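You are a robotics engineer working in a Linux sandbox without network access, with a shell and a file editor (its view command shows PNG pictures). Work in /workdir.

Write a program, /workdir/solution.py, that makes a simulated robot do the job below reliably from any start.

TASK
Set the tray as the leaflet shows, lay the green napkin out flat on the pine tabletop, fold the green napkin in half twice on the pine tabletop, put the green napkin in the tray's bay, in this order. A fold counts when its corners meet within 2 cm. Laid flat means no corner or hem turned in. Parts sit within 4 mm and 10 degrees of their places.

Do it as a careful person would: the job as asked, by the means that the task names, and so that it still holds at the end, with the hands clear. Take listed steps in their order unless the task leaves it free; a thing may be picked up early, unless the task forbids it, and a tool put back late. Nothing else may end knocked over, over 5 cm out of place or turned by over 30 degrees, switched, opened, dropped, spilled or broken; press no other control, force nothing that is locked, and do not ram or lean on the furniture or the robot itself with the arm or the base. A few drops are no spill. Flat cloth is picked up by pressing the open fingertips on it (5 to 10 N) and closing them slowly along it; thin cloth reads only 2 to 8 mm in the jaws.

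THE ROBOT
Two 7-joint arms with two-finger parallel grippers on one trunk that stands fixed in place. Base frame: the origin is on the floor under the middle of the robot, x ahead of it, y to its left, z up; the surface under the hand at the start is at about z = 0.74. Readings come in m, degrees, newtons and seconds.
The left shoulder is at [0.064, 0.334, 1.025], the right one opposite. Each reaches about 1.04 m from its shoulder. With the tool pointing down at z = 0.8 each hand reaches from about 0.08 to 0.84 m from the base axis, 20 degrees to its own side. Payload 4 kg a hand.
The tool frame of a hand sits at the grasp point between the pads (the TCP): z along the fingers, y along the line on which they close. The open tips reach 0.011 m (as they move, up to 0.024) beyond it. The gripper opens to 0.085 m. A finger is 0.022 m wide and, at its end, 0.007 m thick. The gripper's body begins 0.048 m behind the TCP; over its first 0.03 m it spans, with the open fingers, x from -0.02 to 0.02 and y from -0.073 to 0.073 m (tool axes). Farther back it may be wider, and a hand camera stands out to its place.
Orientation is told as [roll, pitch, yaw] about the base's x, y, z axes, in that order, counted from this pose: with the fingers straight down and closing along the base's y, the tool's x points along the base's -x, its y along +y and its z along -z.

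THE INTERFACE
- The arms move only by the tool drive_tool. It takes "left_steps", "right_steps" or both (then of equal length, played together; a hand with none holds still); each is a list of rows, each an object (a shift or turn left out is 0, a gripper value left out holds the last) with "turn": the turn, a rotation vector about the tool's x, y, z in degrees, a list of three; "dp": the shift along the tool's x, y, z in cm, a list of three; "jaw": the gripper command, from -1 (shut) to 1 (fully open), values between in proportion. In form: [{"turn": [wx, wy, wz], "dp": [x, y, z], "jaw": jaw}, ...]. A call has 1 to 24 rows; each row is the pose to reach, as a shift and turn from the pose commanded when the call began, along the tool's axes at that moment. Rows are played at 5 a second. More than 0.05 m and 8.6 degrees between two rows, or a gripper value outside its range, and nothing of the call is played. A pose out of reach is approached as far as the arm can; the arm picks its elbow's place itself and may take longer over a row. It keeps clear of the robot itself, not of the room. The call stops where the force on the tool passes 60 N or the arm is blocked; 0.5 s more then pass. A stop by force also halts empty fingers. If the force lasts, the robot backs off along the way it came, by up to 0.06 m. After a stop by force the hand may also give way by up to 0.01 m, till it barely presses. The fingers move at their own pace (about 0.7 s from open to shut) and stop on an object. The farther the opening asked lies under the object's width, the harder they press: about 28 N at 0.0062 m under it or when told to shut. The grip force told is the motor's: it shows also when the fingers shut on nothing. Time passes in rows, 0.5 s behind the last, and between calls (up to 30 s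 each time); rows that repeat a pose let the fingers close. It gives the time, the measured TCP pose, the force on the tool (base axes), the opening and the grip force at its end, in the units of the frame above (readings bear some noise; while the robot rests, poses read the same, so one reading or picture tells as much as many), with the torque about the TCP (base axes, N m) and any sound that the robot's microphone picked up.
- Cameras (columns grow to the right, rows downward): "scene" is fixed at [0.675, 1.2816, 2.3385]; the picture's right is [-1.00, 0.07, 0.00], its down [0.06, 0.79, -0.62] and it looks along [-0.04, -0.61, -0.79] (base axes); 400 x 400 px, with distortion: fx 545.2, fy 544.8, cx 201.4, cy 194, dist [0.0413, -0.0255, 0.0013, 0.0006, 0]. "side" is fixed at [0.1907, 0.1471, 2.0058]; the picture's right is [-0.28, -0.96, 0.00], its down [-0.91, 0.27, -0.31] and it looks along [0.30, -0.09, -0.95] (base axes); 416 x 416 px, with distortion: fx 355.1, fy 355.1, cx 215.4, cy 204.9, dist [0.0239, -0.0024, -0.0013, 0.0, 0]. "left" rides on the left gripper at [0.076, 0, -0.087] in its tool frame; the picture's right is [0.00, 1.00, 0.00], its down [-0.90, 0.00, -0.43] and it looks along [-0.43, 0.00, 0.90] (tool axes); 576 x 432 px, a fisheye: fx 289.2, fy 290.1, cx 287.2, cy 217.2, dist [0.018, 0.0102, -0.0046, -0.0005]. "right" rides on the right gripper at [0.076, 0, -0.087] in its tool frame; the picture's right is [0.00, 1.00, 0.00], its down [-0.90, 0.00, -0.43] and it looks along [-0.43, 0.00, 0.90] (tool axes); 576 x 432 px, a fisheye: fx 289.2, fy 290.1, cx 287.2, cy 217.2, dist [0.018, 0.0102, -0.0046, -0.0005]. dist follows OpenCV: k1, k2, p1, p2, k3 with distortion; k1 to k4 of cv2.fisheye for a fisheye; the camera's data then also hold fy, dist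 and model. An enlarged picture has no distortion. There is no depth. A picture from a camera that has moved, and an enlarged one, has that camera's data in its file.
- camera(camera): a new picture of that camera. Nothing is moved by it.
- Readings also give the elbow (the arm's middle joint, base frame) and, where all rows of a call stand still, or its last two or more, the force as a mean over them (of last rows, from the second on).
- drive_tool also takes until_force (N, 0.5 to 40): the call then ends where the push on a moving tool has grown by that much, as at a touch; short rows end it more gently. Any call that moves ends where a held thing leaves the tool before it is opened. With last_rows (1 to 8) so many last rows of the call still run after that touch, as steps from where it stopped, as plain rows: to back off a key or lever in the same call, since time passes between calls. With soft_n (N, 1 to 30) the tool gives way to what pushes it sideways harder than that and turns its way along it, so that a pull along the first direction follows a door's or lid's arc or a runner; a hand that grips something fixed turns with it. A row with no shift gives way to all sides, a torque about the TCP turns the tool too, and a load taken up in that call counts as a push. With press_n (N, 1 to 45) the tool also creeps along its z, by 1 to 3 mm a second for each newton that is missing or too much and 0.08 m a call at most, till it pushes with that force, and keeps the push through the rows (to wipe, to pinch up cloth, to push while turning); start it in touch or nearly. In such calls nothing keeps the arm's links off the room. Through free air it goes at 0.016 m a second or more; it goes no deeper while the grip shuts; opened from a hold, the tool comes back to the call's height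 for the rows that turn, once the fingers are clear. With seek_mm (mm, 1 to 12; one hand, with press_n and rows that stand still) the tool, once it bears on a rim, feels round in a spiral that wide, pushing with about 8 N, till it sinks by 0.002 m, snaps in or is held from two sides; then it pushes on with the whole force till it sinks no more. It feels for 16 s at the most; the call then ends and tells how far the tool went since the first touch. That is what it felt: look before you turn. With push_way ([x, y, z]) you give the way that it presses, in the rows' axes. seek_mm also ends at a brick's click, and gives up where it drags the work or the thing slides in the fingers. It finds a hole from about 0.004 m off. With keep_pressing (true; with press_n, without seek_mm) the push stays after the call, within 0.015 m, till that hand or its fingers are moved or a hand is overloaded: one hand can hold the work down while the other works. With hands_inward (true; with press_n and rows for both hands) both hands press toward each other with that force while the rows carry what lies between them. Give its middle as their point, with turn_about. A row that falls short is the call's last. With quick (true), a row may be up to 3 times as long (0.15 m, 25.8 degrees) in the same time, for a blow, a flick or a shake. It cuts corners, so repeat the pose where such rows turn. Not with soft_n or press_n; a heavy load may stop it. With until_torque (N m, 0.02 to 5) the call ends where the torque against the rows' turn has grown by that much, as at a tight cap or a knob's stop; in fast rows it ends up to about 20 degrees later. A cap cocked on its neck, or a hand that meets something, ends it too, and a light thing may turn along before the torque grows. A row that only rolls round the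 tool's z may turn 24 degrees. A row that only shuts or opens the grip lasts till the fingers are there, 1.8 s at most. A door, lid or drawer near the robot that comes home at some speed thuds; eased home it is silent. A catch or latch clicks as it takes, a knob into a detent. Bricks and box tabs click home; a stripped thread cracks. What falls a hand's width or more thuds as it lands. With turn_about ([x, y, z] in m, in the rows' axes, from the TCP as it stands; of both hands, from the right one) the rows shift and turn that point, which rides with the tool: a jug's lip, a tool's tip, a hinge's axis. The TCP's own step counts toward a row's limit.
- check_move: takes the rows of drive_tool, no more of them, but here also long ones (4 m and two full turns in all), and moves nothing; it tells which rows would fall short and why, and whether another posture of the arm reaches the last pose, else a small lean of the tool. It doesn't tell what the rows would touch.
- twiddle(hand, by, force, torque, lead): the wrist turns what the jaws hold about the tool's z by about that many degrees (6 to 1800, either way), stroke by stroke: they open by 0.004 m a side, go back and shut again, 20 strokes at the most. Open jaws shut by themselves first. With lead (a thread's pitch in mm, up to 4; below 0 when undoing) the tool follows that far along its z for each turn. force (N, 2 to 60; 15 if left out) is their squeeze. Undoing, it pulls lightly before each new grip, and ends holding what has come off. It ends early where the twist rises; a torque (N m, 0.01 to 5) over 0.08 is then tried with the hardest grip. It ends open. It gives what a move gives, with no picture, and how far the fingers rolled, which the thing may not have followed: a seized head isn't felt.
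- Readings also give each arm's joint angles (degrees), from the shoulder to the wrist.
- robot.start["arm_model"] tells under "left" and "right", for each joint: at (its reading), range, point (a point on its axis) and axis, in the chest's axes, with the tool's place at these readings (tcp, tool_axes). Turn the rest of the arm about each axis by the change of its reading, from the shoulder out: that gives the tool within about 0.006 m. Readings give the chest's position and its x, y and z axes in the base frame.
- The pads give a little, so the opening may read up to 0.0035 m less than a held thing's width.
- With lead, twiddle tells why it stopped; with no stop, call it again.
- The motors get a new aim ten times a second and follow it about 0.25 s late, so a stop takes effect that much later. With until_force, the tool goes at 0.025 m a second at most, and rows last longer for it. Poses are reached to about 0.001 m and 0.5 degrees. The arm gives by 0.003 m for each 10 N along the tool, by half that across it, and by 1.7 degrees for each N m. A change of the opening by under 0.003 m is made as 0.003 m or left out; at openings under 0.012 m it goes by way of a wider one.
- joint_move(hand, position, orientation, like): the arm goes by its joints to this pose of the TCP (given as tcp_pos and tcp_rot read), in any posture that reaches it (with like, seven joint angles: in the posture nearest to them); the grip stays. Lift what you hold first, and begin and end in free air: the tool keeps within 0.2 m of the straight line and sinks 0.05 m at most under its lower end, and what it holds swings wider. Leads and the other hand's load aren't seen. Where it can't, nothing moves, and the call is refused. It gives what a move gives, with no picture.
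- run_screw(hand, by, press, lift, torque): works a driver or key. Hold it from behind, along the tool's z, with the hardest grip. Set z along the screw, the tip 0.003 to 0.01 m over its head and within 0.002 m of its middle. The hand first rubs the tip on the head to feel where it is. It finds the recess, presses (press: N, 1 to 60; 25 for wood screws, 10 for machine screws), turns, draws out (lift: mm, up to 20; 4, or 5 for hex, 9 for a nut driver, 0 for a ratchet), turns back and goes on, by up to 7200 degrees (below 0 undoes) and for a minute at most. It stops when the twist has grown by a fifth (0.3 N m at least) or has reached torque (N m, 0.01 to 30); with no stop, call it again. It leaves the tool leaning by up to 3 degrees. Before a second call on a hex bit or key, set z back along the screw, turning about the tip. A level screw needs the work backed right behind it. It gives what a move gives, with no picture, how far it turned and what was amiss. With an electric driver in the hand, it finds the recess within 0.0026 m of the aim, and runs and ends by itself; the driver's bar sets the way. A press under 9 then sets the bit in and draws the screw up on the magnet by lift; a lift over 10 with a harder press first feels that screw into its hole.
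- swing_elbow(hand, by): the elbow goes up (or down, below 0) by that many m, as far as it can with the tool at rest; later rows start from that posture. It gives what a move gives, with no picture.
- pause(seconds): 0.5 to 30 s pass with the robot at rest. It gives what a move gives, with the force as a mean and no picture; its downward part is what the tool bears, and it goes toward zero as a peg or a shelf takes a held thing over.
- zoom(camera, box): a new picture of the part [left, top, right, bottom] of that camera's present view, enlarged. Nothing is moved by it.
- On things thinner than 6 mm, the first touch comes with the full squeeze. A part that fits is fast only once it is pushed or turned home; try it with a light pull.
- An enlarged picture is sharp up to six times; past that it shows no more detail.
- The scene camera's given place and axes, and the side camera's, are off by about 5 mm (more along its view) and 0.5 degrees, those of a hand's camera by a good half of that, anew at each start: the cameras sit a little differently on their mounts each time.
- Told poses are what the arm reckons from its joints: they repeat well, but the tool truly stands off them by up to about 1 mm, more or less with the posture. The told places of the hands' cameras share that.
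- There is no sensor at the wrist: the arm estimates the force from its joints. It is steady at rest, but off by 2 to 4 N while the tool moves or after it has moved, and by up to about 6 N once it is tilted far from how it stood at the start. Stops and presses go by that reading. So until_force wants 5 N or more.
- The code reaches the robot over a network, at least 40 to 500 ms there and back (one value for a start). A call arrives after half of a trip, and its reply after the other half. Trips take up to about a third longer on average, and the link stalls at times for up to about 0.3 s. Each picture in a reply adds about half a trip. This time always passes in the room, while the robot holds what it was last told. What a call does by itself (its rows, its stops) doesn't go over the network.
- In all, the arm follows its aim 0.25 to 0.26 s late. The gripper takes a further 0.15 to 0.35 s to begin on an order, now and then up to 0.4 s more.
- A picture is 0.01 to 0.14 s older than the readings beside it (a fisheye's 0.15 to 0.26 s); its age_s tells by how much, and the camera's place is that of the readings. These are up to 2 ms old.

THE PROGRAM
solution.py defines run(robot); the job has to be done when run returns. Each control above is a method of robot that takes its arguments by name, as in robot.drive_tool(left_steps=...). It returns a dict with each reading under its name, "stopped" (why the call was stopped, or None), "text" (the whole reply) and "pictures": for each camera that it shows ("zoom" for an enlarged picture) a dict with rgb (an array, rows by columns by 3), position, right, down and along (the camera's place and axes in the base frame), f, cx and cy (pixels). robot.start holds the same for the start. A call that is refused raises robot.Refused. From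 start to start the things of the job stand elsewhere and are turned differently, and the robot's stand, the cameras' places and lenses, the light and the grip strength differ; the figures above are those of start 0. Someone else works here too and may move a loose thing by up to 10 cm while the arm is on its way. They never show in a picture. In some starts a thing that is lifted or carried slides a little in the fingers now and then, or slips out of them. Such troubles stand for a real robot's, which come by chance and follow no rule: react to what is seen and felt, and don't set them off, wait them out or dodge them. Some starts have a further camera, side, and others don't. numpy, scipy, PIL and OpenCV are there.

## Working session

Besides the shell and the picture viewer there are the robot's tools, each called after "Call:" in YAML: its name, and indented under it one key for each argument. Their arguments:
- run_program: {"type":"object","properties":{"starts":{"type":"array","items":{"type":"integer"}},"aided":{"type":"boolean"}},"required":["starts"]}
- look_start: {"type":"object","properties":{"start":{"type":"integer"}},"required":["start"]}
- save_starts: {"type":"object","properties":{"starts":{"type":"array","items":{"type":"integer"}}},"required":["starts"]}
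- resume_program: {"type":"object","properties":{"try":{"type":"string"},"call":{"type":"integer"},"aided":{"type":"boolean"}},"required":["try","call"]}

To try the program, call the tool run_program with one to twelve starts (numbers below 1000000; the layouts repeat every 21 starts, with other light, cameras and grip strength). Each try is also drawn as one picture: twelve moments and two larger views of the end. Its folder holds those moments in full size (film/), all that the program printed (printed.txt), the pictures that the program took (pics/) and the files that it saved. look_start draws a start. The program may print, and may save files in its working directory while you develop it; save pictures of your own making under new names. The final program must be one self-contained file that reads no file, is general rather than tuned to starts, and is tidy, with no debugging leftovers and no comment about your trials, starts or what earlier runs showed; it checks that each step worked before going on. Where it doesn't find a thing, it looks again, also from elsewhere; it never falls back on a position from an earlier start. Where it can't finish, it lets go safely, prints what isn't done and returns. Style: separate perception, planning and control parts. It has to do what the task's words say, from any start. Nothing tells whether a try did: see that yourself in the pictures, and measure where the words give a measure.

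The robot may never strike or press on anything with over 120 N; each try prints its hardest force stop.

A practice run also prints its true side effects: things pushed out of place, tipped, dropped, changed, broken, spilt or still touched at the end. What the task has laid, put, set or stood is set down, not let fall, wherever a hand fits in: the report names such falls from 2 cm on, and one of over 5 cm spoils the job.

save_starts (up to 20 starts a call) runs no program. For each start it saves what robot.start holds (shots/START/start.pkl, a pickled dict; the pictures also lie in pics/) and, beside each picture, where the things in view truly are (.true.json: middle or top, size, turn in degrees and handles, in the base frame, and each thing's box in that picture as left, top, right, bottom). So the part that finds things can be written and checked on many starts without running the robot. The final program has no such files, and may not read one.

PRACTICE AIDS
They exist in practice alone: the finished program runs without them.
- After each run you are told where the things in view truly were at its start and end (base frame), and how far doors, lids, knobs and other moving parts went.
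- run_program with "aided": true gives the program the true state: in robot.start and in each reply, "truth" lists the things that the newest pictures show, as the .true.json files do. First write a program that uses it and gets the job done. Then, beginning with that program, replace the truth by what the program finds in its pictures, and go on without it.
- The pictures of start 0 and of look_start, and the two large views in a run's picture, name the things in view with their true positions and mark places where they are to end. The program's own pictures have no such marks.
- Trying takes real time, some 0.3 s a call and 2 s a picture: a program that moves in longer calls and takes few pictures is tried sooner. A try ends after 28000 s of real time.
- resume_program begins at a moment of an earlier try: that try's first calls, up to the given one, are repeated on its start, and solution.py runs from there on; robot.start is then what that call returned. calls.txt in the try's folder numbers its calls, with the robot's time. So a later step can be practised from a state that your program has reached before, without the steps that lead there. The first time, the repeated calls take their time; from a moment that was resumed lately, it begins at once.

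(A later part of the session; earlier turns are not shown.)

```bash
cd /workdir; cat src/p3_parts.py src/q1_poses.py
```

```text
def shape_of(kind):
    if kind is CARD:
        return box((0.0013, CARD.radius + 0.0007), [0, CARD.height + 0.0007])
    return np.vstack([ring(radius, z) for radius, z in kind.profile])


def part_contours(picture, part, hidden):
    """The edges of a part's tint, leaving out what lies under a height over its foot."""
    image = np.clip(picture.tinged(part.kind.tint), -0.7, 1.3)
    if part.kind in (CUP, SALT, PEPPER):
        image += (1.3 - image) * picture.glare
    outline = silhouette(picture, image, part.points(shape_of(part.kind)), 0.0012)
    shown = (outline.points - part.foot) @ part.axes[:, 2] > hidden - 0.0005
    return [replace(outline, points=outline.points[shown], across=outline.across[shown])]


def fit_part(picture, part, freedom, reach, hidden=0.0):
    """A part's place near a guess; freedom is as for fit_body."""
    origin, axes, support = fit_body(
        lambda *place: part_contours(picture, Part(part.kind, *place), hidden), part.foot, part.axes, np.array(freedom),
        np.r_[np.geomspace(reach, 0.002, 4), 0.0015], tolerance=0.0012)
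    return Part(part.kind, origin, axes, support)


def fit_standing(picture, part, reach):
    """The same for a part on the table, where a candle's side takes the table's tint and the card's foot is in its block."""
    hidden = {CANDLE: 0.045, CARD: 0.010}.get(part.kind, 0.0)
    return fit_part(picture, part, [0.02, 0.02, 0, 0, 0, 15 * (part.kind is CARD)], reach, hidden)


def pumpkin_turn(picture, part, expected=None):
    """The yaw at which a pumpkin's grooves best match the notches in its outline and the creases on its top."""
    bearings = np.arange(360.0)

    def round_about(image, radii, heights):
        return picture.sample(image, part.foot + np.array([unit(bearings) * r + z * UP for r, z in zip(radii, heights)])).mean(0)

    def ripple(wave):
        return direction(wave - ndimage.gaussian_filter1d(wave, 10, mode='wrap') + 1e-9)

    lit = np.clip((picture.shade - np.median(picture.sample(picture.shade, part.foot + ring(0.012, 0.032))) + 0.9) / 0.5, 0, 1)
    body = ripple(round_about(np.float32(np.clip(picture.tinged(part.kind.tint), 0, 1) * lit), np.linspace(0.016, 0.021, 11), [0.018] * 11))
    if part.kind is WHITE_PUMPKIN:
        body = (body + ripple(round_about(picture.shade, np.linspace(0.011, 0.0155, 10), np.linspace(0.0333, 0.0303, 10)))) / 2
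    grooves = ripple(np.exp(-(wrap(bearings[:, None] - part.kind.grooves) / 5) ** 2).sum(1))
    match = np.array([-body @ np.roll(grooves, turn) for turn in range(360)])
    return wrap(np.argmax(match if expected is None else match + 0.06 * (abs(wrap(bearings - expected)) < 12)))


def has_stem(picture, part):
    top = part.foot + part.kind.height * UP
    middle = picture.sample(picture.shade, Frame(*top[:2], 0).point(grid((-0.006, 0.0061), (-0.006, 0.0061), 0.001), top[2]))
    return np.percentile(picture.sample(picture.shade, top + ring(0.011, 0)), 30) - ndimage.gaussian_filter(middle, 1.5).min() > 0.25


def shaker_brightness(picture, part):
    """How much brighter a shaker's filling is than the table round it."""
    around = unit(np.r_[0:360:6])
    facing = around[around @ direction(picture.position - part.foot) > -0.05]
    filling = part.foot + np.array([facing * 0.0152 + z * UP for z in (0.040, 0.042, 0.044)])
    return np.median(picture.sample(picture.shade, filling)) - np.median(picture.sample(picture.shade, part.foot + around * 0.04))


def spot_parts(picture, kind, centre, half):
    """Parts of a kind that a picture shows standing within a level square, the surest first."""
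    cell = 0.002
    x, y = np.moveaxis(grid((-0.042, 0.043), (-0.042, 0.043), cell), -1, 0)
    if kind is CARD:
        top, turns = CARD.height, np.r_[-90:90:6]
    else:
        (radius, top), turns = max(kind.profile), [0]
    cells = Frame(*centre[:2], 0).point(grid((-half - 0.04, half + 0.04), (-half - 0.04, half + 0.04), cell), centre[2] + top)
    view, seen = picture.sample(picture.likeness(kind.tint), cells), picture.sees(cells)

    def mean(mask):
        return cv2.filter2D(view * seen, -1, np.float32(mask / mask.sum()))

    scores = []
    for turn in turns:
        if kind is CARD:
            across, along = np.moveaxis(Frame(0, 0, turn).local(np.dstack([x, y])), -1, 0)
            line, short = abs(across) < 0.0016, abs(along) < 0.027
            flanks = [mean(short & (abs(across - side) < 0.0016)) for side in (-0.006, 0.006)]
            scores.append(mean(line & short) - mean(line & (abs(along) > 0.033)) - np.minimum(*flanks))
        else:
            scores.append(mean(np.hypot(x, y) < radius) - mean(abs(np.hypot(x, y) - radius - 0.006) < 0.004))
    score, turn = np.max(scores, axis=0) * seen * (abs(cells - centre)[..., :2].max(-1) < half), np.argmax(scores, axis=0)
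    found = []
    for peak in zip(*np.nonzero((score == ndimage.maximum_filter(score, 15)) & (score > 0.25))):
        part = fit_standing(picture, Part(kind, cells[peak] - top * UP, yaw_axes(turns[turn[peak]])), 0.008)
        in_view = picture.sees(part.points(shape_of(kind))).mean()
        if kind in (CANDLE, WHITE_PUMPKIN) and has_stem(picture, part) != (kind is WHITE_PUMPKIN):
            continue
        if part.support * in_view > (0.8 if kind is CARD else 0.63):
            found.append(replace(part, support=part.support * in_view))
    return sorted(found, key=lambda part: -part.support)


def spot_all(picture, centre, half):
    """All parts that stand within a square on the table. Kinds that others can be taken for come first."""
    found = []
    for kind in (CUP, ORANGE_PUMPKIN, SALT, CANDLE, WHITE_PUMPKIN, CARD):
        for part in spot_parts(picture, kind, np.r_[centre[:2], CARD_FOOT if kind is CARD else TABLE_Z], half):
            if apart(part, found):
                found.append(replace(part, kind=PEPPER) if kind is SALT and shaker_brightness(picture, part) < -0.35 else part)
    return found


def spot_in_tray(picture, kind, centre, half, tray):
    """Parts of a kind that stand on the tray, in its bay or in one of its seats."""
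    found = []
    for level in (SEAT_Z, TRAY_TOP, BAY_Z):
        for part in spot_parts(picture, kind, np.r_[centre[:2], level], half):
            if floor_at(tray.local(part.foot), kind) == level and apart(part, found):
                found.append(part)
    return found


def apart(part, others):
    return all(norm((part.foot - other.foot)[:2]) > 0.025 for other in others)


def floor_at(spot, kind):
    """The height of what a part of a kind stands on, at a spot given in the tray's axes."""
    if (abs(spot) > TRAY_HALF + 0.005).any():
        return TABLE_Z
    if (abs(spot - BAY_CENTRE) < BAY_HALF).all():
        return BAY_Z
    seats = [(*SLOT, CARD.radius + 0.002)] if kind is CARD else WELLS
    return SEAT_Z if any(norm(spot - (x, y)) < radius - kind.radius + 0.003 for x, y, radius in seats) else TRAY_TOP


def fit_held(picture, part):
    """A part's place in the fingers near a guess, whose height is taken as known."""
    fitted = fit_part(picture, part, [0.002, 0.002, 0, 0, 1.5, 4] if part.kind is CARD else [0.002, 0.002, 0, 0, 0, 0], 0.004)
    return replace(fitted, axes=yaw_axes(fitted.yaw))


def fit_seated(picture, place, tray):
    """The part that shows in a seat, and whether it sits there as it should. The card has some play in its slot."""
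    goal, fits = place.part(tray), []
    for lean in (0, -5, 5) if goal.kind is CARD else (0,):
        guess = replace(goal, axes=goal.axes @ Rot.from_euler('y', lean, degrees=True).as_matrix())
        part = fit_part(picture, guess, [0.005, 0.005, 0, 0, 0, 5 * (goal.kind is CARD)], 0.004, place.rim - place.floor)
        if part.kind.grooves:
            part = replace(part, axes=yaw_axes(pumpkin_turn(picture, part, goal.yaw)))
        shows = part.support > (0.75 if goal.kind is CARD else 0.5)
        fits.append((part, shows and norm(part.foot - goal.foot) < 0.0035 and abs(wrap(part.yaw - goal.yaw)) < 7))
    return max(fits, key=lambda fit: (fit[1], fit[0].support))


# ======================================================================================================
# Planning
# ======================================================================================================
# A pose is [x, y, z, heading, lean x, lean y]: the TCP, the direction of the camera's side of the hand, and
# how far the wrist leans from upright toward +x and +y.

def pose(point, heading=0.0, lean=(0.0, 0.0)):
    return np.r_[point, heading, lean[:2]].astype(float)


REST = {'left': pose([0.46, 0.38, 1.05]), 'right': pose([0.46, -0.30, 1.05])}


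def shifted(q, offset):
    return q + np.r_[offset, 0, 0, 0]


def tool_axes(q):
    lean = Rot.from_rotvec([-q[5], q[4], 0], degrees=True)
    return (lean * Rot.from_euler('z', q[3], degrees=True)).as_matrix() * [1, -1, -1]


def pose_of(point, axes, near_heading):
    back = -axes[:, 2]
    lean = unit(bearing(back)) * np.degrees(np.arctan2(norm(back[:2]), back[2]))
    heading = bearing(Rot.from_rotvec([lean[1], -lean[0], 0], degrees=True).apply(axes[:, 0]))
    return pose(point, near_heading + wrap(heading - near_heading), lean)


def tips_at(point, heading, lean=(0.0, 0.0), gap=0.0, inset=0.0):
    """The pose that has the point between the fingers, inset behind their tips."""
    q = pose(point, heading, lean)
    return shifted(q, -tool_axes(q)[:, 2] * (tip_length(gap) - inset))


def posture(hand, q):
    """Joint angles for a pose with the elbow straight up, and the wrist's distance from the shoulder."""
    axes = tool_axes(q)
    wrist = q[:3] - HAND_LENGTH * axes[:, 2] - SHOULDER[hand]
    span = norm(wrist)
    d = np.clip(span, 0.15, UPPER_ARM + FOREARM - 1e-4)
    azimuth = bearing(wrist)
    rise = np.arccos((UPPER_ARM ** 2 + d ** 2 - FOREARM ** 2) / (2 * UPPER_ARM * d))
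    shoulder = np.degrees(np.arctan2(norm(wrist[:2]), wrist[2]) - rise)
    elbow = np.degrees(np.arccos((d ** 2 - UPPER_ARM ** 2 - FOREARM ** 2) / (2 * UPPER_ARM * FOREARM)))
    forearm = Rot.from_euler('ZY', [azimuth, shoulder + elbow], degrees=True).as_matrix()
    relative = forearm.T @ axes
    swivel, bend = bearing(relative[:, 2]), np.degrees(np.arccos(np.clip(relative[2, 2], -1, 1)))
    if abs(swivel) > 90:
        swivel, bend = wrap(swivel + 180), -bend
    roll = bearing((Rot.from_euler('ZY', [swivel, bend], degrees=True).as_matrix().T @ relative)[:, 0])
    plain_roll = azimuth - q[3]
    roll = plain_roll + wrap(roll + 180 - plain_roll)
    side = 1 if hand == 'left' else -1
    return np.array([-side * azimuth, shoulder, 0, elbow, side * swivel, bend, side * roll]), span


def arm_strain(hand, q):
    """0 for a comfortable pose; 1 and more for one that the arm should not be sent to."""
    joints, span = posture(hand, q)
    return max(0, (span - 0.66) / 0.058, (0.33 - span) / 0.06, (abs(joints[5]) - 95) / 17, (28 - joints[5]) / 16,
               (abs(joints[6]) - 110) / 45)


def elbow_of(hand, q):
    """Where the elbow is when it stands straight up."""
    joints = posture(hand, q)[0]
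    return SHOULDER[hand] + UPPER_ARM * Rot.from_euler('ZY', [joints[0] * (-1 if hand == 'left' else 1), joints[1]], degrees=True).apply(UP)


def smooth_paths(starts, goals, step, hold):
    """Rows that take the hands together through their way points, starting and ending gently."""
    ways = {hand: np.vstack([starts[hand], goal]) for hand, goal in goals.items()}
    legs = [np.diff(way, axis=0) for way in ways.values()]
    lengths = np.max([np.maximum(norm(leg[:, :3]) / step, norm(leg[:, 3:]) / 8) for leg in legs], axis=0)
    knots = np.r_[0, np.cumsum(lengths + 1e-6)]
    count = int(np.ceil(knots[-1]))
    speed = np.r_[0.5, np.ones(count), 0.5] if count > 2 else np.ones(count)
    stations = np.r_[np.cumsum(speed) / speed.sum(), np.ones(hold)] * knots[-1]
    return {hand: np.array([np.interp(stations, knots, column) for column in way.T]).T for hand, way in ways.items()}


def in_open_view(local):
    """Whether points, given in a hand camera's axes, show in its picture clear of the open fingers."""
    flat = local[..., :2]
    u, v = np.moveaxis(flat / (norm(flat)[..., None] + 1e-9) * np.arctan2(norm(flat), local[..., 2])[..., None], -1, 0)
    return (np.hypot(u, v) < 0.95) & (v > -0.70) & ((v < 0.10) | ((abs(u) < 0.27) & (v < 0.52)))


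def view_pose(hand, points, height, heading, clearance=None):
    """A reachable pose whose camera, that high over the points, sees them from as nearly above as it can."""
    points = np.atleast_2d(points)
    middle = points.mean(0)
    home = bearing(SHOULDER[hand] - middle)
    best, least = None, np.inf
    for back in (0, 0.03, 0.06, 0.10, 0.15, 0.20, 0.26):
        eye = middle + back * unit(home) + height * UP
        for pitch in (0, -12, -24):
            for lean in (0, 10, 20, 30, 40, -15):
                q = pose(eye, heading, pitch * unit(heading) + lean * unit(home))
                axes = tool_axes(q)
                q[:3] -= axes @ CAMERA_SEAT
                local = (points - eye) @ axes @ CAMERA_AXES
                off_centre = norm(local.mean(0)[:2] / local.mean(0)[2] - [0, -0.2])
                cost = 20 * (1 - in_open_view(local).mean()) + 6 * back / height + 2 * off_centre + norm(q[4:]) / 100
                if cost >= least:
                    continue
                strain = arm_strain(hand, q)
                if strain < 1 and cost + strain / 2 < least and (clearance is None or clearance(q) > 0.02):
                    best, least = q, cost + strain / 2
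    return best
```

```bash
cd /workdir; cat src/q2_grasps.py src/r1_arms.py
```

```text
def hand_points(gap):
    """Points on the outside of the hand, its camera and the wrist, in the hand's own axes."""
    wrist = [ring(radius, -back, 12) for back, radius in ((0.10, 0.05), (0.14, 0.055), (0.19, 0.065), (0.25, 0.05), (0.31, 0.06))]
    return np.vstack(hand_pieces(gap) + wrist + [CAMERA_SEAT + box((0.023, 0.022), [-0.03, 0.015])])


@dataclass(frozen=True)
class Solid:
    """An upright box with rounded corners. Without sides it is a cylinder, with a taper a wedge."""
    frame: Frame
    half: tuple
    radius: float
    top: float
    taper: float = 0.0

    def beside(self, points):
        """How far points lie to the side of it."""
        outside = abs(self.frame.local(points)) - self.half
        outside[..., 0] = (outside[..., 0] + self.taper * (points[..., 2] - TABLE_Z)) / np.hypot(1, self.taper)
        return norm(np.maximum(outside, 0)) + np.minimum(outside.max(-1), 0) - self.radius

    def distance(self, points):
        flat, above = self.beside(points), points[..., 2] - self.top
        return np.hypot(np.maximum(flat, 0), np.maximum(above, 0)) + np.minimum(np.maximum(flat, above), 0)


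def tray_solids(tray):
    """The tray's floor, the block that holds the seats, and the three walls of the bay."""
    def slab(low, high, top=TRAY_TOP):
        return Solid(Frame(*tray.point(np.add(low, high) / 2, 0)[:2], tray.yaw), np.subtract(high, low) / 2, 0, top)

    (x, y), (near, right), (far, left) = TRAY_HALF, BAY_CENTRE - BAY_HALF, BAY_CENTRE + BAY_HALF
    return [slab((-x, -y), (x, y), BAY_Z), slab((far, -y), (x, y)), slab((-x, -y), (near, y)), slab((-x, -y), (x, right)), slab((-x, left), (x, y))]


def hull_of(kind):
    """Points round the foot and the top of a part."""
    if kind is CARD:
        return np.array([(0, y, z) for y in np.linspace(-1, 1, 7) * CARD.radius for z in (0, CARD.height)])
    return np.vstack([ring(kind.radius, z, 12) for z in (0, kind.height)] + [np.zeros(3)])


def solid_of(part):
    top = part.points(shape_of(part.kind))[:, 2].max()
    if part.kind is CARD:
        return Solid(Frame(*part.foot[:2], part.yaw), (0.001, CARD.radius), 0, top)
    return Solid(Frame(*part.foot[:2], 0), (0, 0), part.kind.radius, top)


def leaflet_solid(corner):
    middle = Frame(*corner.point(LEAFLET_HALF, 0)[:2], corner.yaw)
    return Solid(middle, LEAFLET_HALF, 0, TABLE_Z + LEAFLET_HEIGHT, LEAFLET_HALF[0] / LEAFLET_HEIGHT)


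def wall_beyond(right_edge):
    return Solid(Frame(0, right_edge - WALL_GAP - 1, 0), (2, 1), 0, 2)


def clearance(hand, q, outline, solids):
    """How far a hand and its elbow keep from the solids. The arm swings its elbow to the right as the hand turns left."""
    elbow = elbow_of(hand, q)
    elbow[1] -= ELBOW_ROOM + 0.0008 * max(0, q[3] - bearing(elbow - SHOULDER[hand]))
    points = np.vstack([q[:3] + outline @ tool_axes(q).T, elbow])
    return min(points[:, 2].min() - TABLE_Z + 0.008, *(solid.distance(points).min() for solid in solids))


def route(hand, start, goal, outline, solids):
    """Way points for a hand that keep it clear of the solids, by as small a detour as will do."""
    def cost(way):
        poses = np.vstack([np.linspace(a, b, 7)[1:] for a, b in zip([start] + way, way)])
        crowding = sum(max(0, 0.02 - clearance(hand, q, outline, solids)) for q in poses) / len(way)
        strain = max(arm_strain(hand, q) for q in poses)
        return 20 * crowding + norm(np.diff([start] + way, axis=0)[:, :3]).sum() + 10 * max(0, strain - 1)

    detours = [np.array([-back, 0, rise]) for back in (0, 0.05, 0.10, 0.16) for rise in (0, 0.05, 0.10)][1:]
    if cost([goal]) < norm((goal - start)[:3]) + 0.02:
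        return [goal]
    return min([[goal]] + [[shifted((start + goal) / 2, detour), goal] for detour in detours]
               + [[shifted(start, detour), shifted(goal, detour), goal] for detour in detours], key=cost)


def low_route(start, goal, outline, held, solids, edges):
    """Way points that carry a held part round or just over the solids and away from the table's near and right edges,
    so that it has not far to fall. Under it there is always room to slide down a little in the fingers."""
    length = norm((goal - start)[:2])
    share = np.linspace(0, 1, 4 + int(length / 0.012))[:, None]
    straight, aside = start + share * (goal - start), np.r_[unit(bearing(goal - start) + 90), 0, 0, 0]
    turned = np.array([tool_axes(q).T for q in straight])
    sag = (HEADROOM - 0.008) * UP
    offsets = np.concatenate([outline @ turned, held.points(hull_of(held.kind)) @ turned - sag], axis=1)
    low, tall = ([solid for solid in solids if (solid.top > TABLE_Z + 0.15) == high] for high in (False, True))
    ways = []
    for bow, twist in product(np.linspace(-0.12, 0.12, 9), np.linspace(-0.05, 0.05, 5)):
        way = straight + aside * min(1, length / 0.2) * (bow * np.sin(np.pi * share) + twist * np.sin(2 * np.pi * share))
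        points = way[:, None, :3] + offsets
        floor = np.max([np.where(solid.beside(points) < 0.011, solid.top, TABLE_Z) for solid in low], axis=0)
        heights = (floor - offsets[..., 2]).max(1) + 0.008
        heights = np.minimum(np.maximum.accumulate(heights), np.maximum.accumulate(heights[::-1])[::-1])
        steps = np.r_[0, norm(np.diff(way[:, :2], axis=0))]
        way[:, 2] = (ndimage.maximum_filter1d(heights, 3) - abs(steps.cumsum()[:, None] - steps.cumsum())).max(1)
        feet = way[:, :3] + held.foot @ turned
        exposed = np.clip(1 - (feet[:, :2] - edges).min(1) / 0.1, 0, None)
        ways.append((steps @ (((feet[:, 2] - TABLE_Z) / 0.05) ** 2 + 0.3 + 4 * exposed), way))
    best, least = None, np.inf
    for cost, way in sorted(ways, key=lambda pair: pair[0]):
        if cost < least:
            cost += sum(40 * max(0, 0.012 - clearance('right', q, outline, tall)) + 10 * max(0, arm_strain('right', q) - 1) for q in way[::2])
            if cost < least:
                best, least = way, cost
    return np.vstack([best, goal])


@dataclass(frozen=True)
class Grasp:
    """How the hand takes a part: the width between its pads, its heading at the pick, its pitch, and its turn on the way."""
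    width: float
    heading: float
    pitch: float
    turn: float = 0.0

    @property
    def open_gap(self):
        return max(self.width + 0.011, 0.02)

    @property
    def loose_gap(self):
        return max(self.width + 0.006, 0.013)

    def pose(self, part):
        return tips_at(part.foot + part.kind.grip * UP, self.heading, self.pitch * unit(self.heading), self.width, inset=0.011)


def stance_cost(part, grasp, outline, solids):
    """How awkward it is to hold a part thus; infinite where the arm or the neighbours forbid it."""
    q = grasp.pose(part)
    strain = max(arm_strain('right', shifted(q, rise * UP)) for rise in (0, CARRY_RISE))
    if strain >= 1:
        return np.inf
    room = clearance('right', q, outline, solids)
    return np.inf if room < 0.002 else strain ** 2 + 4 * max(0, 1 - room / 0.012) ** 2


def plan_grasp(part, goal, solids):
    """The least awkward grasp that serves both to pick a part up and to set it down at its goal, or None.
    A card may be taken by its edges or by its faces."""
    ways = [(2 * part.kind.radius, np.r_[-150:181:10])]
    if part.kind is CARD:
        ways = [(2 * CARD.radius, part.yaw + np.r_[-180, 0, 180]), (0.002, part.yaw + np.r_[-90, 90])]
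    turn = wrap(goal.yaw - part.yaw)
    turns = [turn, turn - 360 * np.sign(turn)] if part.kind is CARD or part.kind.grooves else [None]
    best, least = None, np.inf
    for pitch, (width, headings) in product((0, -10, -20, 10, -28, 20, -35, -42, 30, 38, -50, -57), ways):
        cost = (pitch / 25) ** 2 * (2 if pitch > 0 else 1)
        if cost >= least:
            continue
        grasps = [Grasp(width, heading, pitch) for heading in headings]
        pick_outline, place_outline = hand_points(grasps[0].open_gap), hand_points(grasps[0].loose_gap)
        picks = np.array([stance_cost(part, grasp, pick_outline, solids) for grasp in grasps])
        for turn in turns:
            ends = headings + (turn or 0)
            places = np.array([stance_cost(goal, Grasp(width, heading, pitch), place_outline, solids) for heading in ends])
            total = cost + picks[:, None] + places + (abs(ends - headings[:, None]) + abs(ends - goal.yaw)) / 200
            if turn is not None:
                total = np.where(np.eye(len(headings)), total, np.inf)
            i, j = argmax(-total)
            if total[i, j] < least:
                best, least = replace(grasps[i], turn=ends[j] - headings[i]), total[i, j]
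    return best


def in_hand(part, q):
    """A part's place in the axes of a hand that holds it."""
    axes = tool_axes(q)
    return replace(part, foot=(part.foot - q[:3]) @ axes, axes=axes.T @ part.axes)


def in_room(held, q):
    axes = tool_axes(q)
    return replace(held, foot=q[:3] + axes @ held.foot, axes=axes @ held.axes)


def pose_for(held, goal, near_heading):
    """The pose that brings a held part to a goal."""
    axes = goal.axes @ held.axes.T
    return pose_of(goal.foot - axes @ held.foot, axes, near_heading)


# ======================================================================================================
# Control
# ======================================================================================================

class Arms:
    """Moves the hands through poses and takes pictures with their cameras."""

    def __init__(self, robot):
        self.robot = robot
        self.reading = robot.start
        self.heading = dict.fromkeys(HANDS, 0.0)
        self.camera = {hand: Camera(np.zeros(6)) for hand in HANDS}

    def call(self, control, **arguments):
        try:
            return getattr(self.robot, control)(**arguments)
        except self.robot.Refused as refusal:
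            raise Trouble(f'{control} was refused: {refusal}') from None

    def pose(self, hand):
        axes = Rot.from_euler('xyz', self.reading[hand + '_tcp_rot'], degrees=True).as_matrix() * [-1, 1, -1]
        return pose_of(self.reading[hand + '_tcp_pos'], axes, self.heading[hand])

    def gap(self, hand):
        return self.reading[hand + '_finger_gap']

    def grips(self, hand):
        return self.reading[hand + '_grasp_force'] > 12

    def stopped(self):
        return self.reading['stopped'] or ''

    def lost(self):
        return 'held thing' in self.stopped()

    def play(self, paths, gap=None, **options):
        """Plays rows of poses, in as many calls as they need, up to the first stop."""
        base = {hand: self.pose(hand) for hand in paths}
        jaw = {} if gap is None else {'jaw': float(np.clip(2 * gap / FULL_GAP - 1, -1, 1))}
        count = len(next(iter(paths.values())))
        for rows in np.array_split(np.arange(count), -(-count // 24)):
            steps = {}
            for hand, path in paths.items():
                back = tool_axes(base[hand]).T
                steps[hand + '_steps'] = [
                    dict(dp=(100 * back @ (path[row][:3] - base[hand][:3])).tolist(),
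                         turn=Rot.from_matrix(back @ tool_axes(path[row])).as_rotvec(degrees=True).tolist(), **jaw)
                    for row in rows]
                self.heading[hand] = (base[hand][3] + path[rows[-1]][3]) / 2
                base[hand] = path[rows[-1]]
            self.reading = self.call('drive_tool', **steps, **options)
            for hand in paths:
                self.heading[hand] = self.pose(hand)[3]
                if options:
                    base[hand] = self.pose(hand)
            if self.stopped() or any(norm((self.pose(hand) - base[hand])[:3]) > 0.02 for hand in paths):
                break

    def move(self, goals, gap=None, step=0.04, hold=0, **options):
        """Takes hands through poses: {hand: pose or poses}, or a list of such with one pose a hand. It ends early,
        without complaint, at a touch that the options ask for or, unless a gap is set, where a held thing is lost."""
        if isinstance(goals, list):
            goals = {hand: [goal[hand] for goal in goals] for hand in goals[0]}
        goals = {hand: np.atleast_2d(goal) for hand, goal in goals.items()}
        paths = smooth_paths({hand: self.pose(hand) for hand in goals}, goals, step, hold)
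        for _ in range(4):
            self.play(paths, gap, **options)
            if gap is None or not self.lost():
                break
            done = np.argmin(sum(norm((path - self.pose(hand)) / [1, 1, 1, 300, 300, 300]) for hand, path in paths.items()))
            paths = {hand: path[done:] for hand, path in paths.items()}
        for hand, goal in goals.items():
            if norm((self.pose(hand) - goal[-1])[:3]) > 0.015 and not (options or self.lost()):
                raise Trouble(f'the {hand} hand fell short of its goal: {self.stopped() or "out of reach"}')

    def shift(self, hands, offset, **options):
        self.move({hand: shifted(self.pose(hand), offset) for hand in hands}, **options)

    def wait(self, hands, rows, gap=None, **options):
        self.play({hand: [self.pose(hand)] * rows for hand in hands}, gap, **options)

    def shut(self, hands):
        for rows in (3, 1, 1, 1):
            self.wait(hands, rows, 0.0)
            if not self.stopped() and all(self.grips(hand) for hand in hands):
                return

    def reseat(self, hand, q):
        """Goes to a pose in free air by the joints, so that the elbow ends up and the wrist unwound."""
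        turn = Rot.from_matrix(tool_axes(q) * [-1, 1, -1]).as_euler('xyz', degrees=True)
        self.reading = self.call('joint_move', hand=hand, position=q[:3].tolist(), orientation=turn.tolist(),
                                 like=posture(hand, q)[0].tolist())
        self.heading[hand] = q[3]

    def raise_elbow(self, hand, tolerance=0.06):
        if norm(self.reading[hand + '_elbow'] - elbow_of(hand, self.pose(hand))) > tolerance:
            self.reading = self.call('swing_elbow', hand=hand, by=0.2)

    def look(self, hand):
        return self._picture(hand, self.call('camera', camera=hand)['pictures'][hand])

    def zoom(self, hand, points):
        """An enlarged picture of the part of the hand camera's view that holds the points."""
        axes = tool_axes(self.pose(hand)) @ CAMERA_AXES
        view = self._picture(hand, {**self.robot.start['pictures'][hand], **dict(zip(('right', 'down', 'along'), axes.T))})
        pixels = view.project(np.reshape(points, (-1, 3)))
        half = np.clip(np.ptp(pixels, axis=0).max() / 2, 20, view.height / 2)
        middle = np.clip((pixels.min(0) + pixels.max(0)) / 2, half, [view.width - half, view.height - half])
        return self._picture(hand, self.call('zoom', camera=hand, box=np.r_[middle - half, middle + half].tolist())['pictures']['zoom'])

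    def _picture(self, hand, data):
        return Picture(data, self.camera[hand], self.pose(hand)[:3], self.gap(hand))
```

```bash
cd /workdir; cat src/r2_bench.py src/r3_tray.py src/r9_run.py
```

```text
class Bench:
    """Takes the cameras to where they see things, and keeps what they have shown of the table."""

    def __init__(self, arms):
        self.arms = arms
        self.tray = self.leaflet = self.card_block = self.near_edge = self.right_edge = None
        self.loose, self.filled, self.stray = [], [], None

    def solids(self, but=None):
        """Everything that the hands have to keep clear of."""
        solids = tray_solids(self.tray)
        solids += [solid_of(part) for part in self.loose + [place.part(self.tray) for place in self.filled] if part is not but]
        if self.card_block:
            solids.append(Solid(self.card_block, CARD_BLOCK_HALF, 0, CARD_BLOCK_TOP))
        if self.leaflet:
            solids.append(leaflet_solid(self.leaflet))
        if self.right_edge is not None:
            solids.append(wall_beyond(self.right_edge))
        return solids

    def travel(self, hand, q, gap):
        """Moves an empty hand round what stands in its way. The elbow swings aside as the hand turns, so near the
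        wall it goes in short stages."""
        for goal in route(hand, self.arms.pose(hand), q, hand_points(gap), self.solids()):
            start = self.arms.pose(hand)
            roll = abs(posture(hand, goal)[0] - posture(hand, start)[0])[6]
            stages = 1 + int(roll / 20) * self.near_wall(elbow_of(hand, goal), 0.15)
            for share in np.linspace(0, 1, stages + 1)[1:]:
                self.mind_elbow(hand)
                self.arms.move({hand: start + share * (goal - start)}, gap, hold=1)

    def near_wall(self, point, margin):
        return self.right_edge is not None and point[1] < self.right_edge + margin

    def mind_elbow(self, hand):
        self.arms.raise_elbow(hand, 0.02 if self.near_wall(self.arms.reading[hand + '_elbow'], 0.11) else 0.07)

    def view(self, hand, points, height, heading=0):
        outline, solids = hand_points(FULL_GAP), self.solids()
        for rise, turn in product((0, 0.05, 0.12), (0, -45, 45)):
            q = view_pose(hand, points, height + rise, heading + turn, lambda q: clearance(hand, q, outline, solids))
            if q is not None:
                return self.travel(hand, q, FULL_GAP)
        raise Trouble(f'the {hand} hand cannot get a view of {np.mean(points, axis=0).round(2)}')

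    def park(self, hand):
        self.travel(hand, REST[hand], FULL_GAP)

    def get_bearings(self):
        """Finds the tray, the leaflet and the table's edges, and corrects the seats of both cameras on the tray."""
        for hand in HANDS:
            self.arms.reseat(hand, REST[hand])
        pictures = [self.locate_tray()]
        beside = self.tray.point((0, -TRAY_HALF[1] - 0.14), TABLE_Z)
        for offset in ((-0.08, 0), (0.18, 0), (0.10, -0.05), (-0.15, -0.05)):
            self.view('right', square(beside + np.r_[offset, 0], 0.14), 0.39)
            pictures.append(self.arms.look('right'))
            self.leaflet = find_leaflet(pictures[-1], self.tray) if offset[0] > 0 else self.leaflet
            edges = self._edges(pictures, beside)
            if self.leaflet and edges:
                break
        else:
            raise Trouble("the leaflet or the table's edges were not found")
        self.near_edge, self.right_edge = edges
        self.correct_camera('right', pictures, [(0.19, 0), (0.28, -70)])
        self.near_edge, self.right_edge = self._edges(pictures, beside) or edges
        self.view('left', square(self.tray.point((0, 0.15), TABLE_Z), 0.2), 0.40)
        self.correct_camera('left', [self.arms.look('left')], [(0.18, -20)])

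    def correct_camera(self, hand, pictures, views):
        """Adds close pictures of the tray, from some heights and headings, to those at hand and calibrates on them all."""
        points = self.tray.point((0.115, 0), TRAY_TOP) + box((0.075, 0.125), [0])
        for rise in (0, 0.03, 0.06):
            close = []
            for height, heading in views:
                self.view(hand, points, height + rise, heading)
                close.append(self.arms.zoom(hand, points))
            tray, support = calibrate(pictures + close, self.tray, movable=hand == 'right')
            if support > 0.4:
                self.tray = tray
                return self.park(hand)
        raise Trouble(f"the {hand} camera's pictures of the tray do not agree")

    def locate_tray(self):
        """Looks over the table from above until the tray shows; returns that picture."""
        for x, y in ((0.45, -0.25), (0.55, -0.10), (0.35, -0.10), (0.50, -0.40)):
            self.arms.move({'right': pose([x, y, 1.15], 0, (-15, 0))}, hold=1)
            picture = self.arms.look('right')
            tray = find_tray(picture)
            if tray:
                self.tray = tray
                return picture
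        raise Trouble('the tray was not found')

    def check_tray(self, picture):
        """Takes the tray's place anew from a close picture; tells whether it showed where it was thought to be."""
        tray, support = fit_tray([picture], self.tray, 0.006)
        if support > 0.25:
            self.tray = tray
        return support > 0.25

    def inspect(self, centre, half, height):
        """Looks at a level square; notes and returns the parts that stand there, and in the tray if one has strayed."""
        points = square(centre, half + 0.02, 0.06)
        self.view('right', points, height)
        picture = self.arms.zoom('right', points)
        found = [part for part in spot_all(picture, centre, half) if self._on_table(part)]
        if self.stray:
            seated = [place.part(self.tray) for place in self.filled if (place.kind, self.stray) != (CUP, CANDLE)]
            found += [part for part in spot_in_tray(picture, self.stray, centre, half, self.tray) if apart(part, seated + found)]
        self.loose = found + [part for part in self.loose if apart(part, found)]
        self.card_block = next((Frame(*part.foot[:2], part.yaw) for part in found if abs(part.foot[2] - CARD_FOOT) < 0.001), self.card_block)
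        return found

    def missing(self):
        """The kinds of those parts that are neither set nor known to stand anywhere."""
        return set(Counter(place.kind for place in LEAFLET_STEPS[len(self.filled):]) - Counter(part.kind for part in self.loose))

    def search(self):
        """Inspects the table square by square, beginning beside the tray, until no part is missing. A second round
        looks from other places."""
        for xs, ys, height in (((0.12, 0.30, 0.48), (0.17, 0.41), 0.37), ((0.09, 0.21, 0.39, 0.53), (0.11, 0.29, 0.47, 0.65), 0.32)):
            for y in ys:
                for x in xs:
                    if not self.missing():
                        return
                    with suppress(Trouble):
                        self.inspect(np.array([self.near_edge + x, self.right_edge + y, TABLE_Z]), height * 0.38, height)

    def _on_table(self, part):
        """Whether a find is a part, rather than a print on the leaflet or something in the tray seen at a wrong height."""
        return leaflet_solid(self.leaflet).beside(part.foot) > 0.005 and floor_at(self.tray.local(part.foot), part.kind) == TABLE_Z

    @staticmethod
    def _edges(pictures, origin):
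        near, right = table_edge(pictures, origin, 180, 0.13), table_edge(pictures, origin, -90, 0.2)
        return near and right and (origin[0] - near, origin[1] - right)


class TrayJob:
    """Sets the parts into the tray with the right hand, in the leaflet's order."""

    def __init__(self, bench):
        self.bench, self.arms = bench, bench.arms
        self.place = self.grasp = self.held = self.goal_yaw = None

    def run(self):
        for self.place in LEAFLET_STEPS:
            setbacks = 0
            for _ in range(8):
                try:
                    if self.fill():
                        break
                except Trouble:
                    setbacks += 1
                    if setbacks > 2:
                        raise
                    if self.recover():
                        break
            else:
                raise Trouble(f'the {self.place.kind.name} could not be set')
            self.bench.filled.append(self.place)
            self.bench.stray = None

    def fill(self):
        """One attempt to fetch a part and seat it; tells whether it sits."""
        self.held = None
        part, tray = self.sight(self.place.kind), self.bench.tray
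        self.grasp = plan_grasp(part, self.place.part(tray), self.bench.solids(but=part))
        if self.grasp is None:
            raise Trouble(f'the hand has no room to take the {part.kind.name}')
        self.goal_yaw = part.yaw + self.grasp.turn - tray.yaw
        part = self.approach(part)
        if part is None:
            return False
        if not (self.pick(part) and self.carry() and self.seat()):
            return self.recover()
        self.withdraw(self.grasp.loose_gap)
        return self.verify()

    def recover(self):
        """Sets down what is still between the fingers and looks for a part that has left them; tells whether it is in its seat."""
        arms, bench = self.arms, self.bench
        spot = np.r_[arms.pose('right')[:2], TABLE_Z]
        if self.held and arms.grips('right') and arms.gap('right') > 0.0003:
            arms.shift(['right'], min(0, TABLE_Z - self.carried().foot[2]) * UP, step=0.005, until_force=6)
        self.withdraw(min(arms.gap('right') + 0.006, FULL_GAP) if arms.gap('right') > 0.0003 else 0.0)
        if not self.held:
            return False
        bench.stray = self.place.kind
        if self.verify():
            return True
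        bench.inspect(spot, 0.135, 0.37)
        return False

    def sight(self, kind):
        """A loose part of a kind, as a close look from above shows it: one that has strayed onto the tray, else the nearest."""
        bench = self.bench
        for _ in range(4):
            bench.search()
            if not any(part.kind is kind for part in bench.loose):
                raise Trouble(f'no {kind.name} was found standing on the table')
            guess = min((part for part in bench.loose if part.kind is kind), key=lambda part: (part.foot[2] < BAY_Z, part.foot[0]))
            found = [part for part in bench.inspect(guess.foot, 0.075, 0.20) if part.kind is kind]
            part = next((part for part in found if not apart(part, [guess])), None)
            if part and kind.grooves:
                picture = self.arms.zoom('right', square(part.foot, 0.04, 0.04))
                fitted = fit_standing(picture, part, 0.003)
                return self.renew(part, replace(fitted, axes=yaw_axes(pumpkin_turn(picture, fitted))))
            if part:
                return part
            bench.loose = [part for part in bench.loose if part is not guess]
            bench.inspect(guess.foot, 0.135, 0.37)
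        raise Trouble(f'the {kind.name} did not show in a close look')

    def renew(self, old, new):
        self.bench.loose[self.bench.loose.index(old)] = new
        return new

    def approach(self, part):
        """Brings the open hand over a part; returns the part as seen from there, or None if it is no longer there."""
        over = shifted(self.grasp.pose(part), (part.kind.height - part.kind.grip + 0.035) * UP)
        self.bench.travel('right', shifted(over, 0.04 * UP), FULL_GAP)
        self.bench.mind_elbow('right')
        self.arms.move({'right': over}, hold=1)
        seen = fit_standing(self.arms.zoom('right', square(part.foot, 0.04, 0.07)), part, 0.005)
        if seen.support < 0.55 or norm(seen.foot - part.foot) > 0.005 or abs(wrap(seen.yaw - part.yaw)) > 5:
            self.arms.shift(['right'], 0.04 * UP)
            return None
        return self.renew(part, seen)

    def pick(self, part):
        """Takes hold of a part; tells whether the fingers shut on it."""
        arms, q = self.arms, self.grasp.pose(part)
        arms.wait(['right'], 2, self.grasp.open_gap)
        arms.move({'right': [shifted(q, 0.8 * (arms.pose('right') - q)[2] * UP), q]}, step=0.005, hold=1, until_force=10)
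        if not arms.stopped():
            arms.shut(['right'])
        if not self.holds():
            return False
        self.bench.loose.remove(part)
        self.held = in_hand(part, arms.pose('right'))
        self.held.foot[1] = 0
        return True

    def holds(self):
        arms, gap = self.arms, self.arms.gap('right')
        return arms.grips('right') and gap > 0.0003 and abs(gap - self.grasp.width) < 0.004 and not arms.lost()

    def carried(self):
        return in_room(self.held, self.arms.pose('right'))

    def over_seat(self, height, nudge=(0, 0)):
        """The pose that has the held part's foot at a height over its seat."""
        goal = self.place.part(self.bench.tray, self.goal_yaw)
        return pose_for(self.held, replace(goal, foot=np.r_[goal.foot[:2] + nudge, height]), self.grasp.heading + self.grasp.turn)

    def carry(self):
        """Brings the held part over its seat and takes aim; tells whether it is still held."""
        arms, bench = self.arms, self.bench
        for _ in range(2):
            way = low_route(arms.pose('right'), self.over_seat(self.place.rim + HEADROOM), hand_points(self.grasp.width), self.held,
                            bench.solids(), (bench.near_edge, bench.right_edge))
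            arms.move({'right': way[0]}, step=0.01)
            if self.holds():
                arms.move({'right': way[1:]}, step=0.02, hold=1)
            if not self.holds() or self.aim(0.002):
                return self.holds()
            arms.shift(['right'], 0.08 * UP)
            bench.locate_tray()
        raise Trouble('the tray does not show under the hand')

    def aim(self, leeway):
        """Measures the tray and the held part in one picture, so that the camera's errors cancel; tells whether the tray showed."""
        part = self.carried()
        picture = self.arms.zoom('right', square(part.foot, 0.06, part.kind.height))
        seen = fit_held(picture, part)
        if seen.support > 0.55 and norm(seen.foot - part.foot) < leeway:
            self.held = in_hand(seen, self.arms.pose('right'))
        return self.bench.check_tray(picture)

    def seat(self):
        """Lowers the held part until it stands in its seat; tells whether it is still held.

        A part that bears too early is on the rim or has slid down in the fingers. Setting it on the rim on purpose
        tells its true height, and a picture taken there tells how far it is from its seat.
        """
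        place = self.place
        if self.touch(0, (0, 0)):
            return self.holds()
        for _ in range(2):
            self.touch(place.rim - place.floor + 0.004, (-0.005, 0))
            self.held = in_hand(replace(self.carried(), foot=np.r_[self.carried().foot[:2], place.rim]), self.arms.pose('right'))
            self.aim(0.004)
            for nudge in ((0, 0), (7, 0), (-7, 0), (0, 10), (0, -10), (14, 0), (-14, 0)):
                if self.touch(0.004, np.array(nudge) * 1e-4):
                    return self.holds()
        raise Trouble(f'the {place.kind.name} does not go into its seat')

    def touch(self, rise, nudge):
        """Raises the held part, moves it over its seat and lowers it until it bears; tells whether it got past the rim."""
        arms = self.arms
        height = self.carried().foot[2] + rise
        arms.move({'right': [shifted(arms.pose('right'), rise * UP), self.over_seat(height, nudge)]}, step=0.012, hold=1)
        if self.holds():
            arms.move({'right': self.over_seat(self.place.floor - 0.008, nudge)}, step=0.005, until_force=6)
        return not self.holds() or self.carried().foot[2] < self.place.rim - 0.003

    def withdraw(self, gap):
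        """Opens the fingers and raises them over the parts."""
        self.arms.wait(['right'], 3, gap)
        q = self.arms.pose('right')
        self.arms.move({'right': [shifted(q, 0.02 * UP), shifted(q, max(0.03, TABLE_Z + 0.14 - q[2]) * UP)]}, gap, step=0.025)

    def verify(self):
        """Looks at the seat from above; a part that is there but does not sit right counts as loose again."""
        place = self.place
        points = square(place.part(self.bench.tray).foot, 0.05, place.kind.height)
        self.bench.view('right', points, 0.18)
        picture = self.arms.zoom('right', points)
        self.bench.check_tray(picture)
        part, sits = fit_seated(picture, place, self.bench.tray)
        self.bench.loose = [other for other in self.bench.loose if apart(other, [part])]
        if not sits:
            self.bench.stray = place.kind
            self.bench.loose += [part] * bool(part.support > 0.5)
        return sits


def let_go(arms):
    """Lowers what a hand still holds until it bears, opens the fingers and raises the hands."""
    for hand in HANDS:
        try:
            if arms.grips(hand):
                arms.shift([hand], min(0, TABLE_Z + 0.02 - arms.pose(hand)[2]) * UP, step=0.005, until_force=6)
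                arms.wait([hand], 4, arms.gap(hand) + 0.015)
            arms.shift([hand], max(0, TABLE_Z + 0.16 - arms.pose(hand)[2]) * UP, step=0.02)
        except Trouble as trouble:
            print(f'The {hand} hand could not be taken clear: {trouble}.')


def run(robot):
    arms = Arms(robot)
    bench = Bench(arms)
    napkin = NapkinJob(bench)
    steps = [('finding the things', bench.get_bearings), ('setting the tray', TrayJob(bench).run),
             ('laying the napkin flat', napkin.lay_flat), ('the first fold', napkin.first_fold),
             ('the second fold', napkin.second_fold), ('putting the napkin in the bay', napkin.put_in_bay)]
    for index, (_, step) in enumerate(steps):
        try:
            step()
        except Trouble as trouble:
            let_go(arms)
            print(f'Stopped because {trouble}. Not done: {", ".join(name for name, _ in steps[index:])}.')
            return
```

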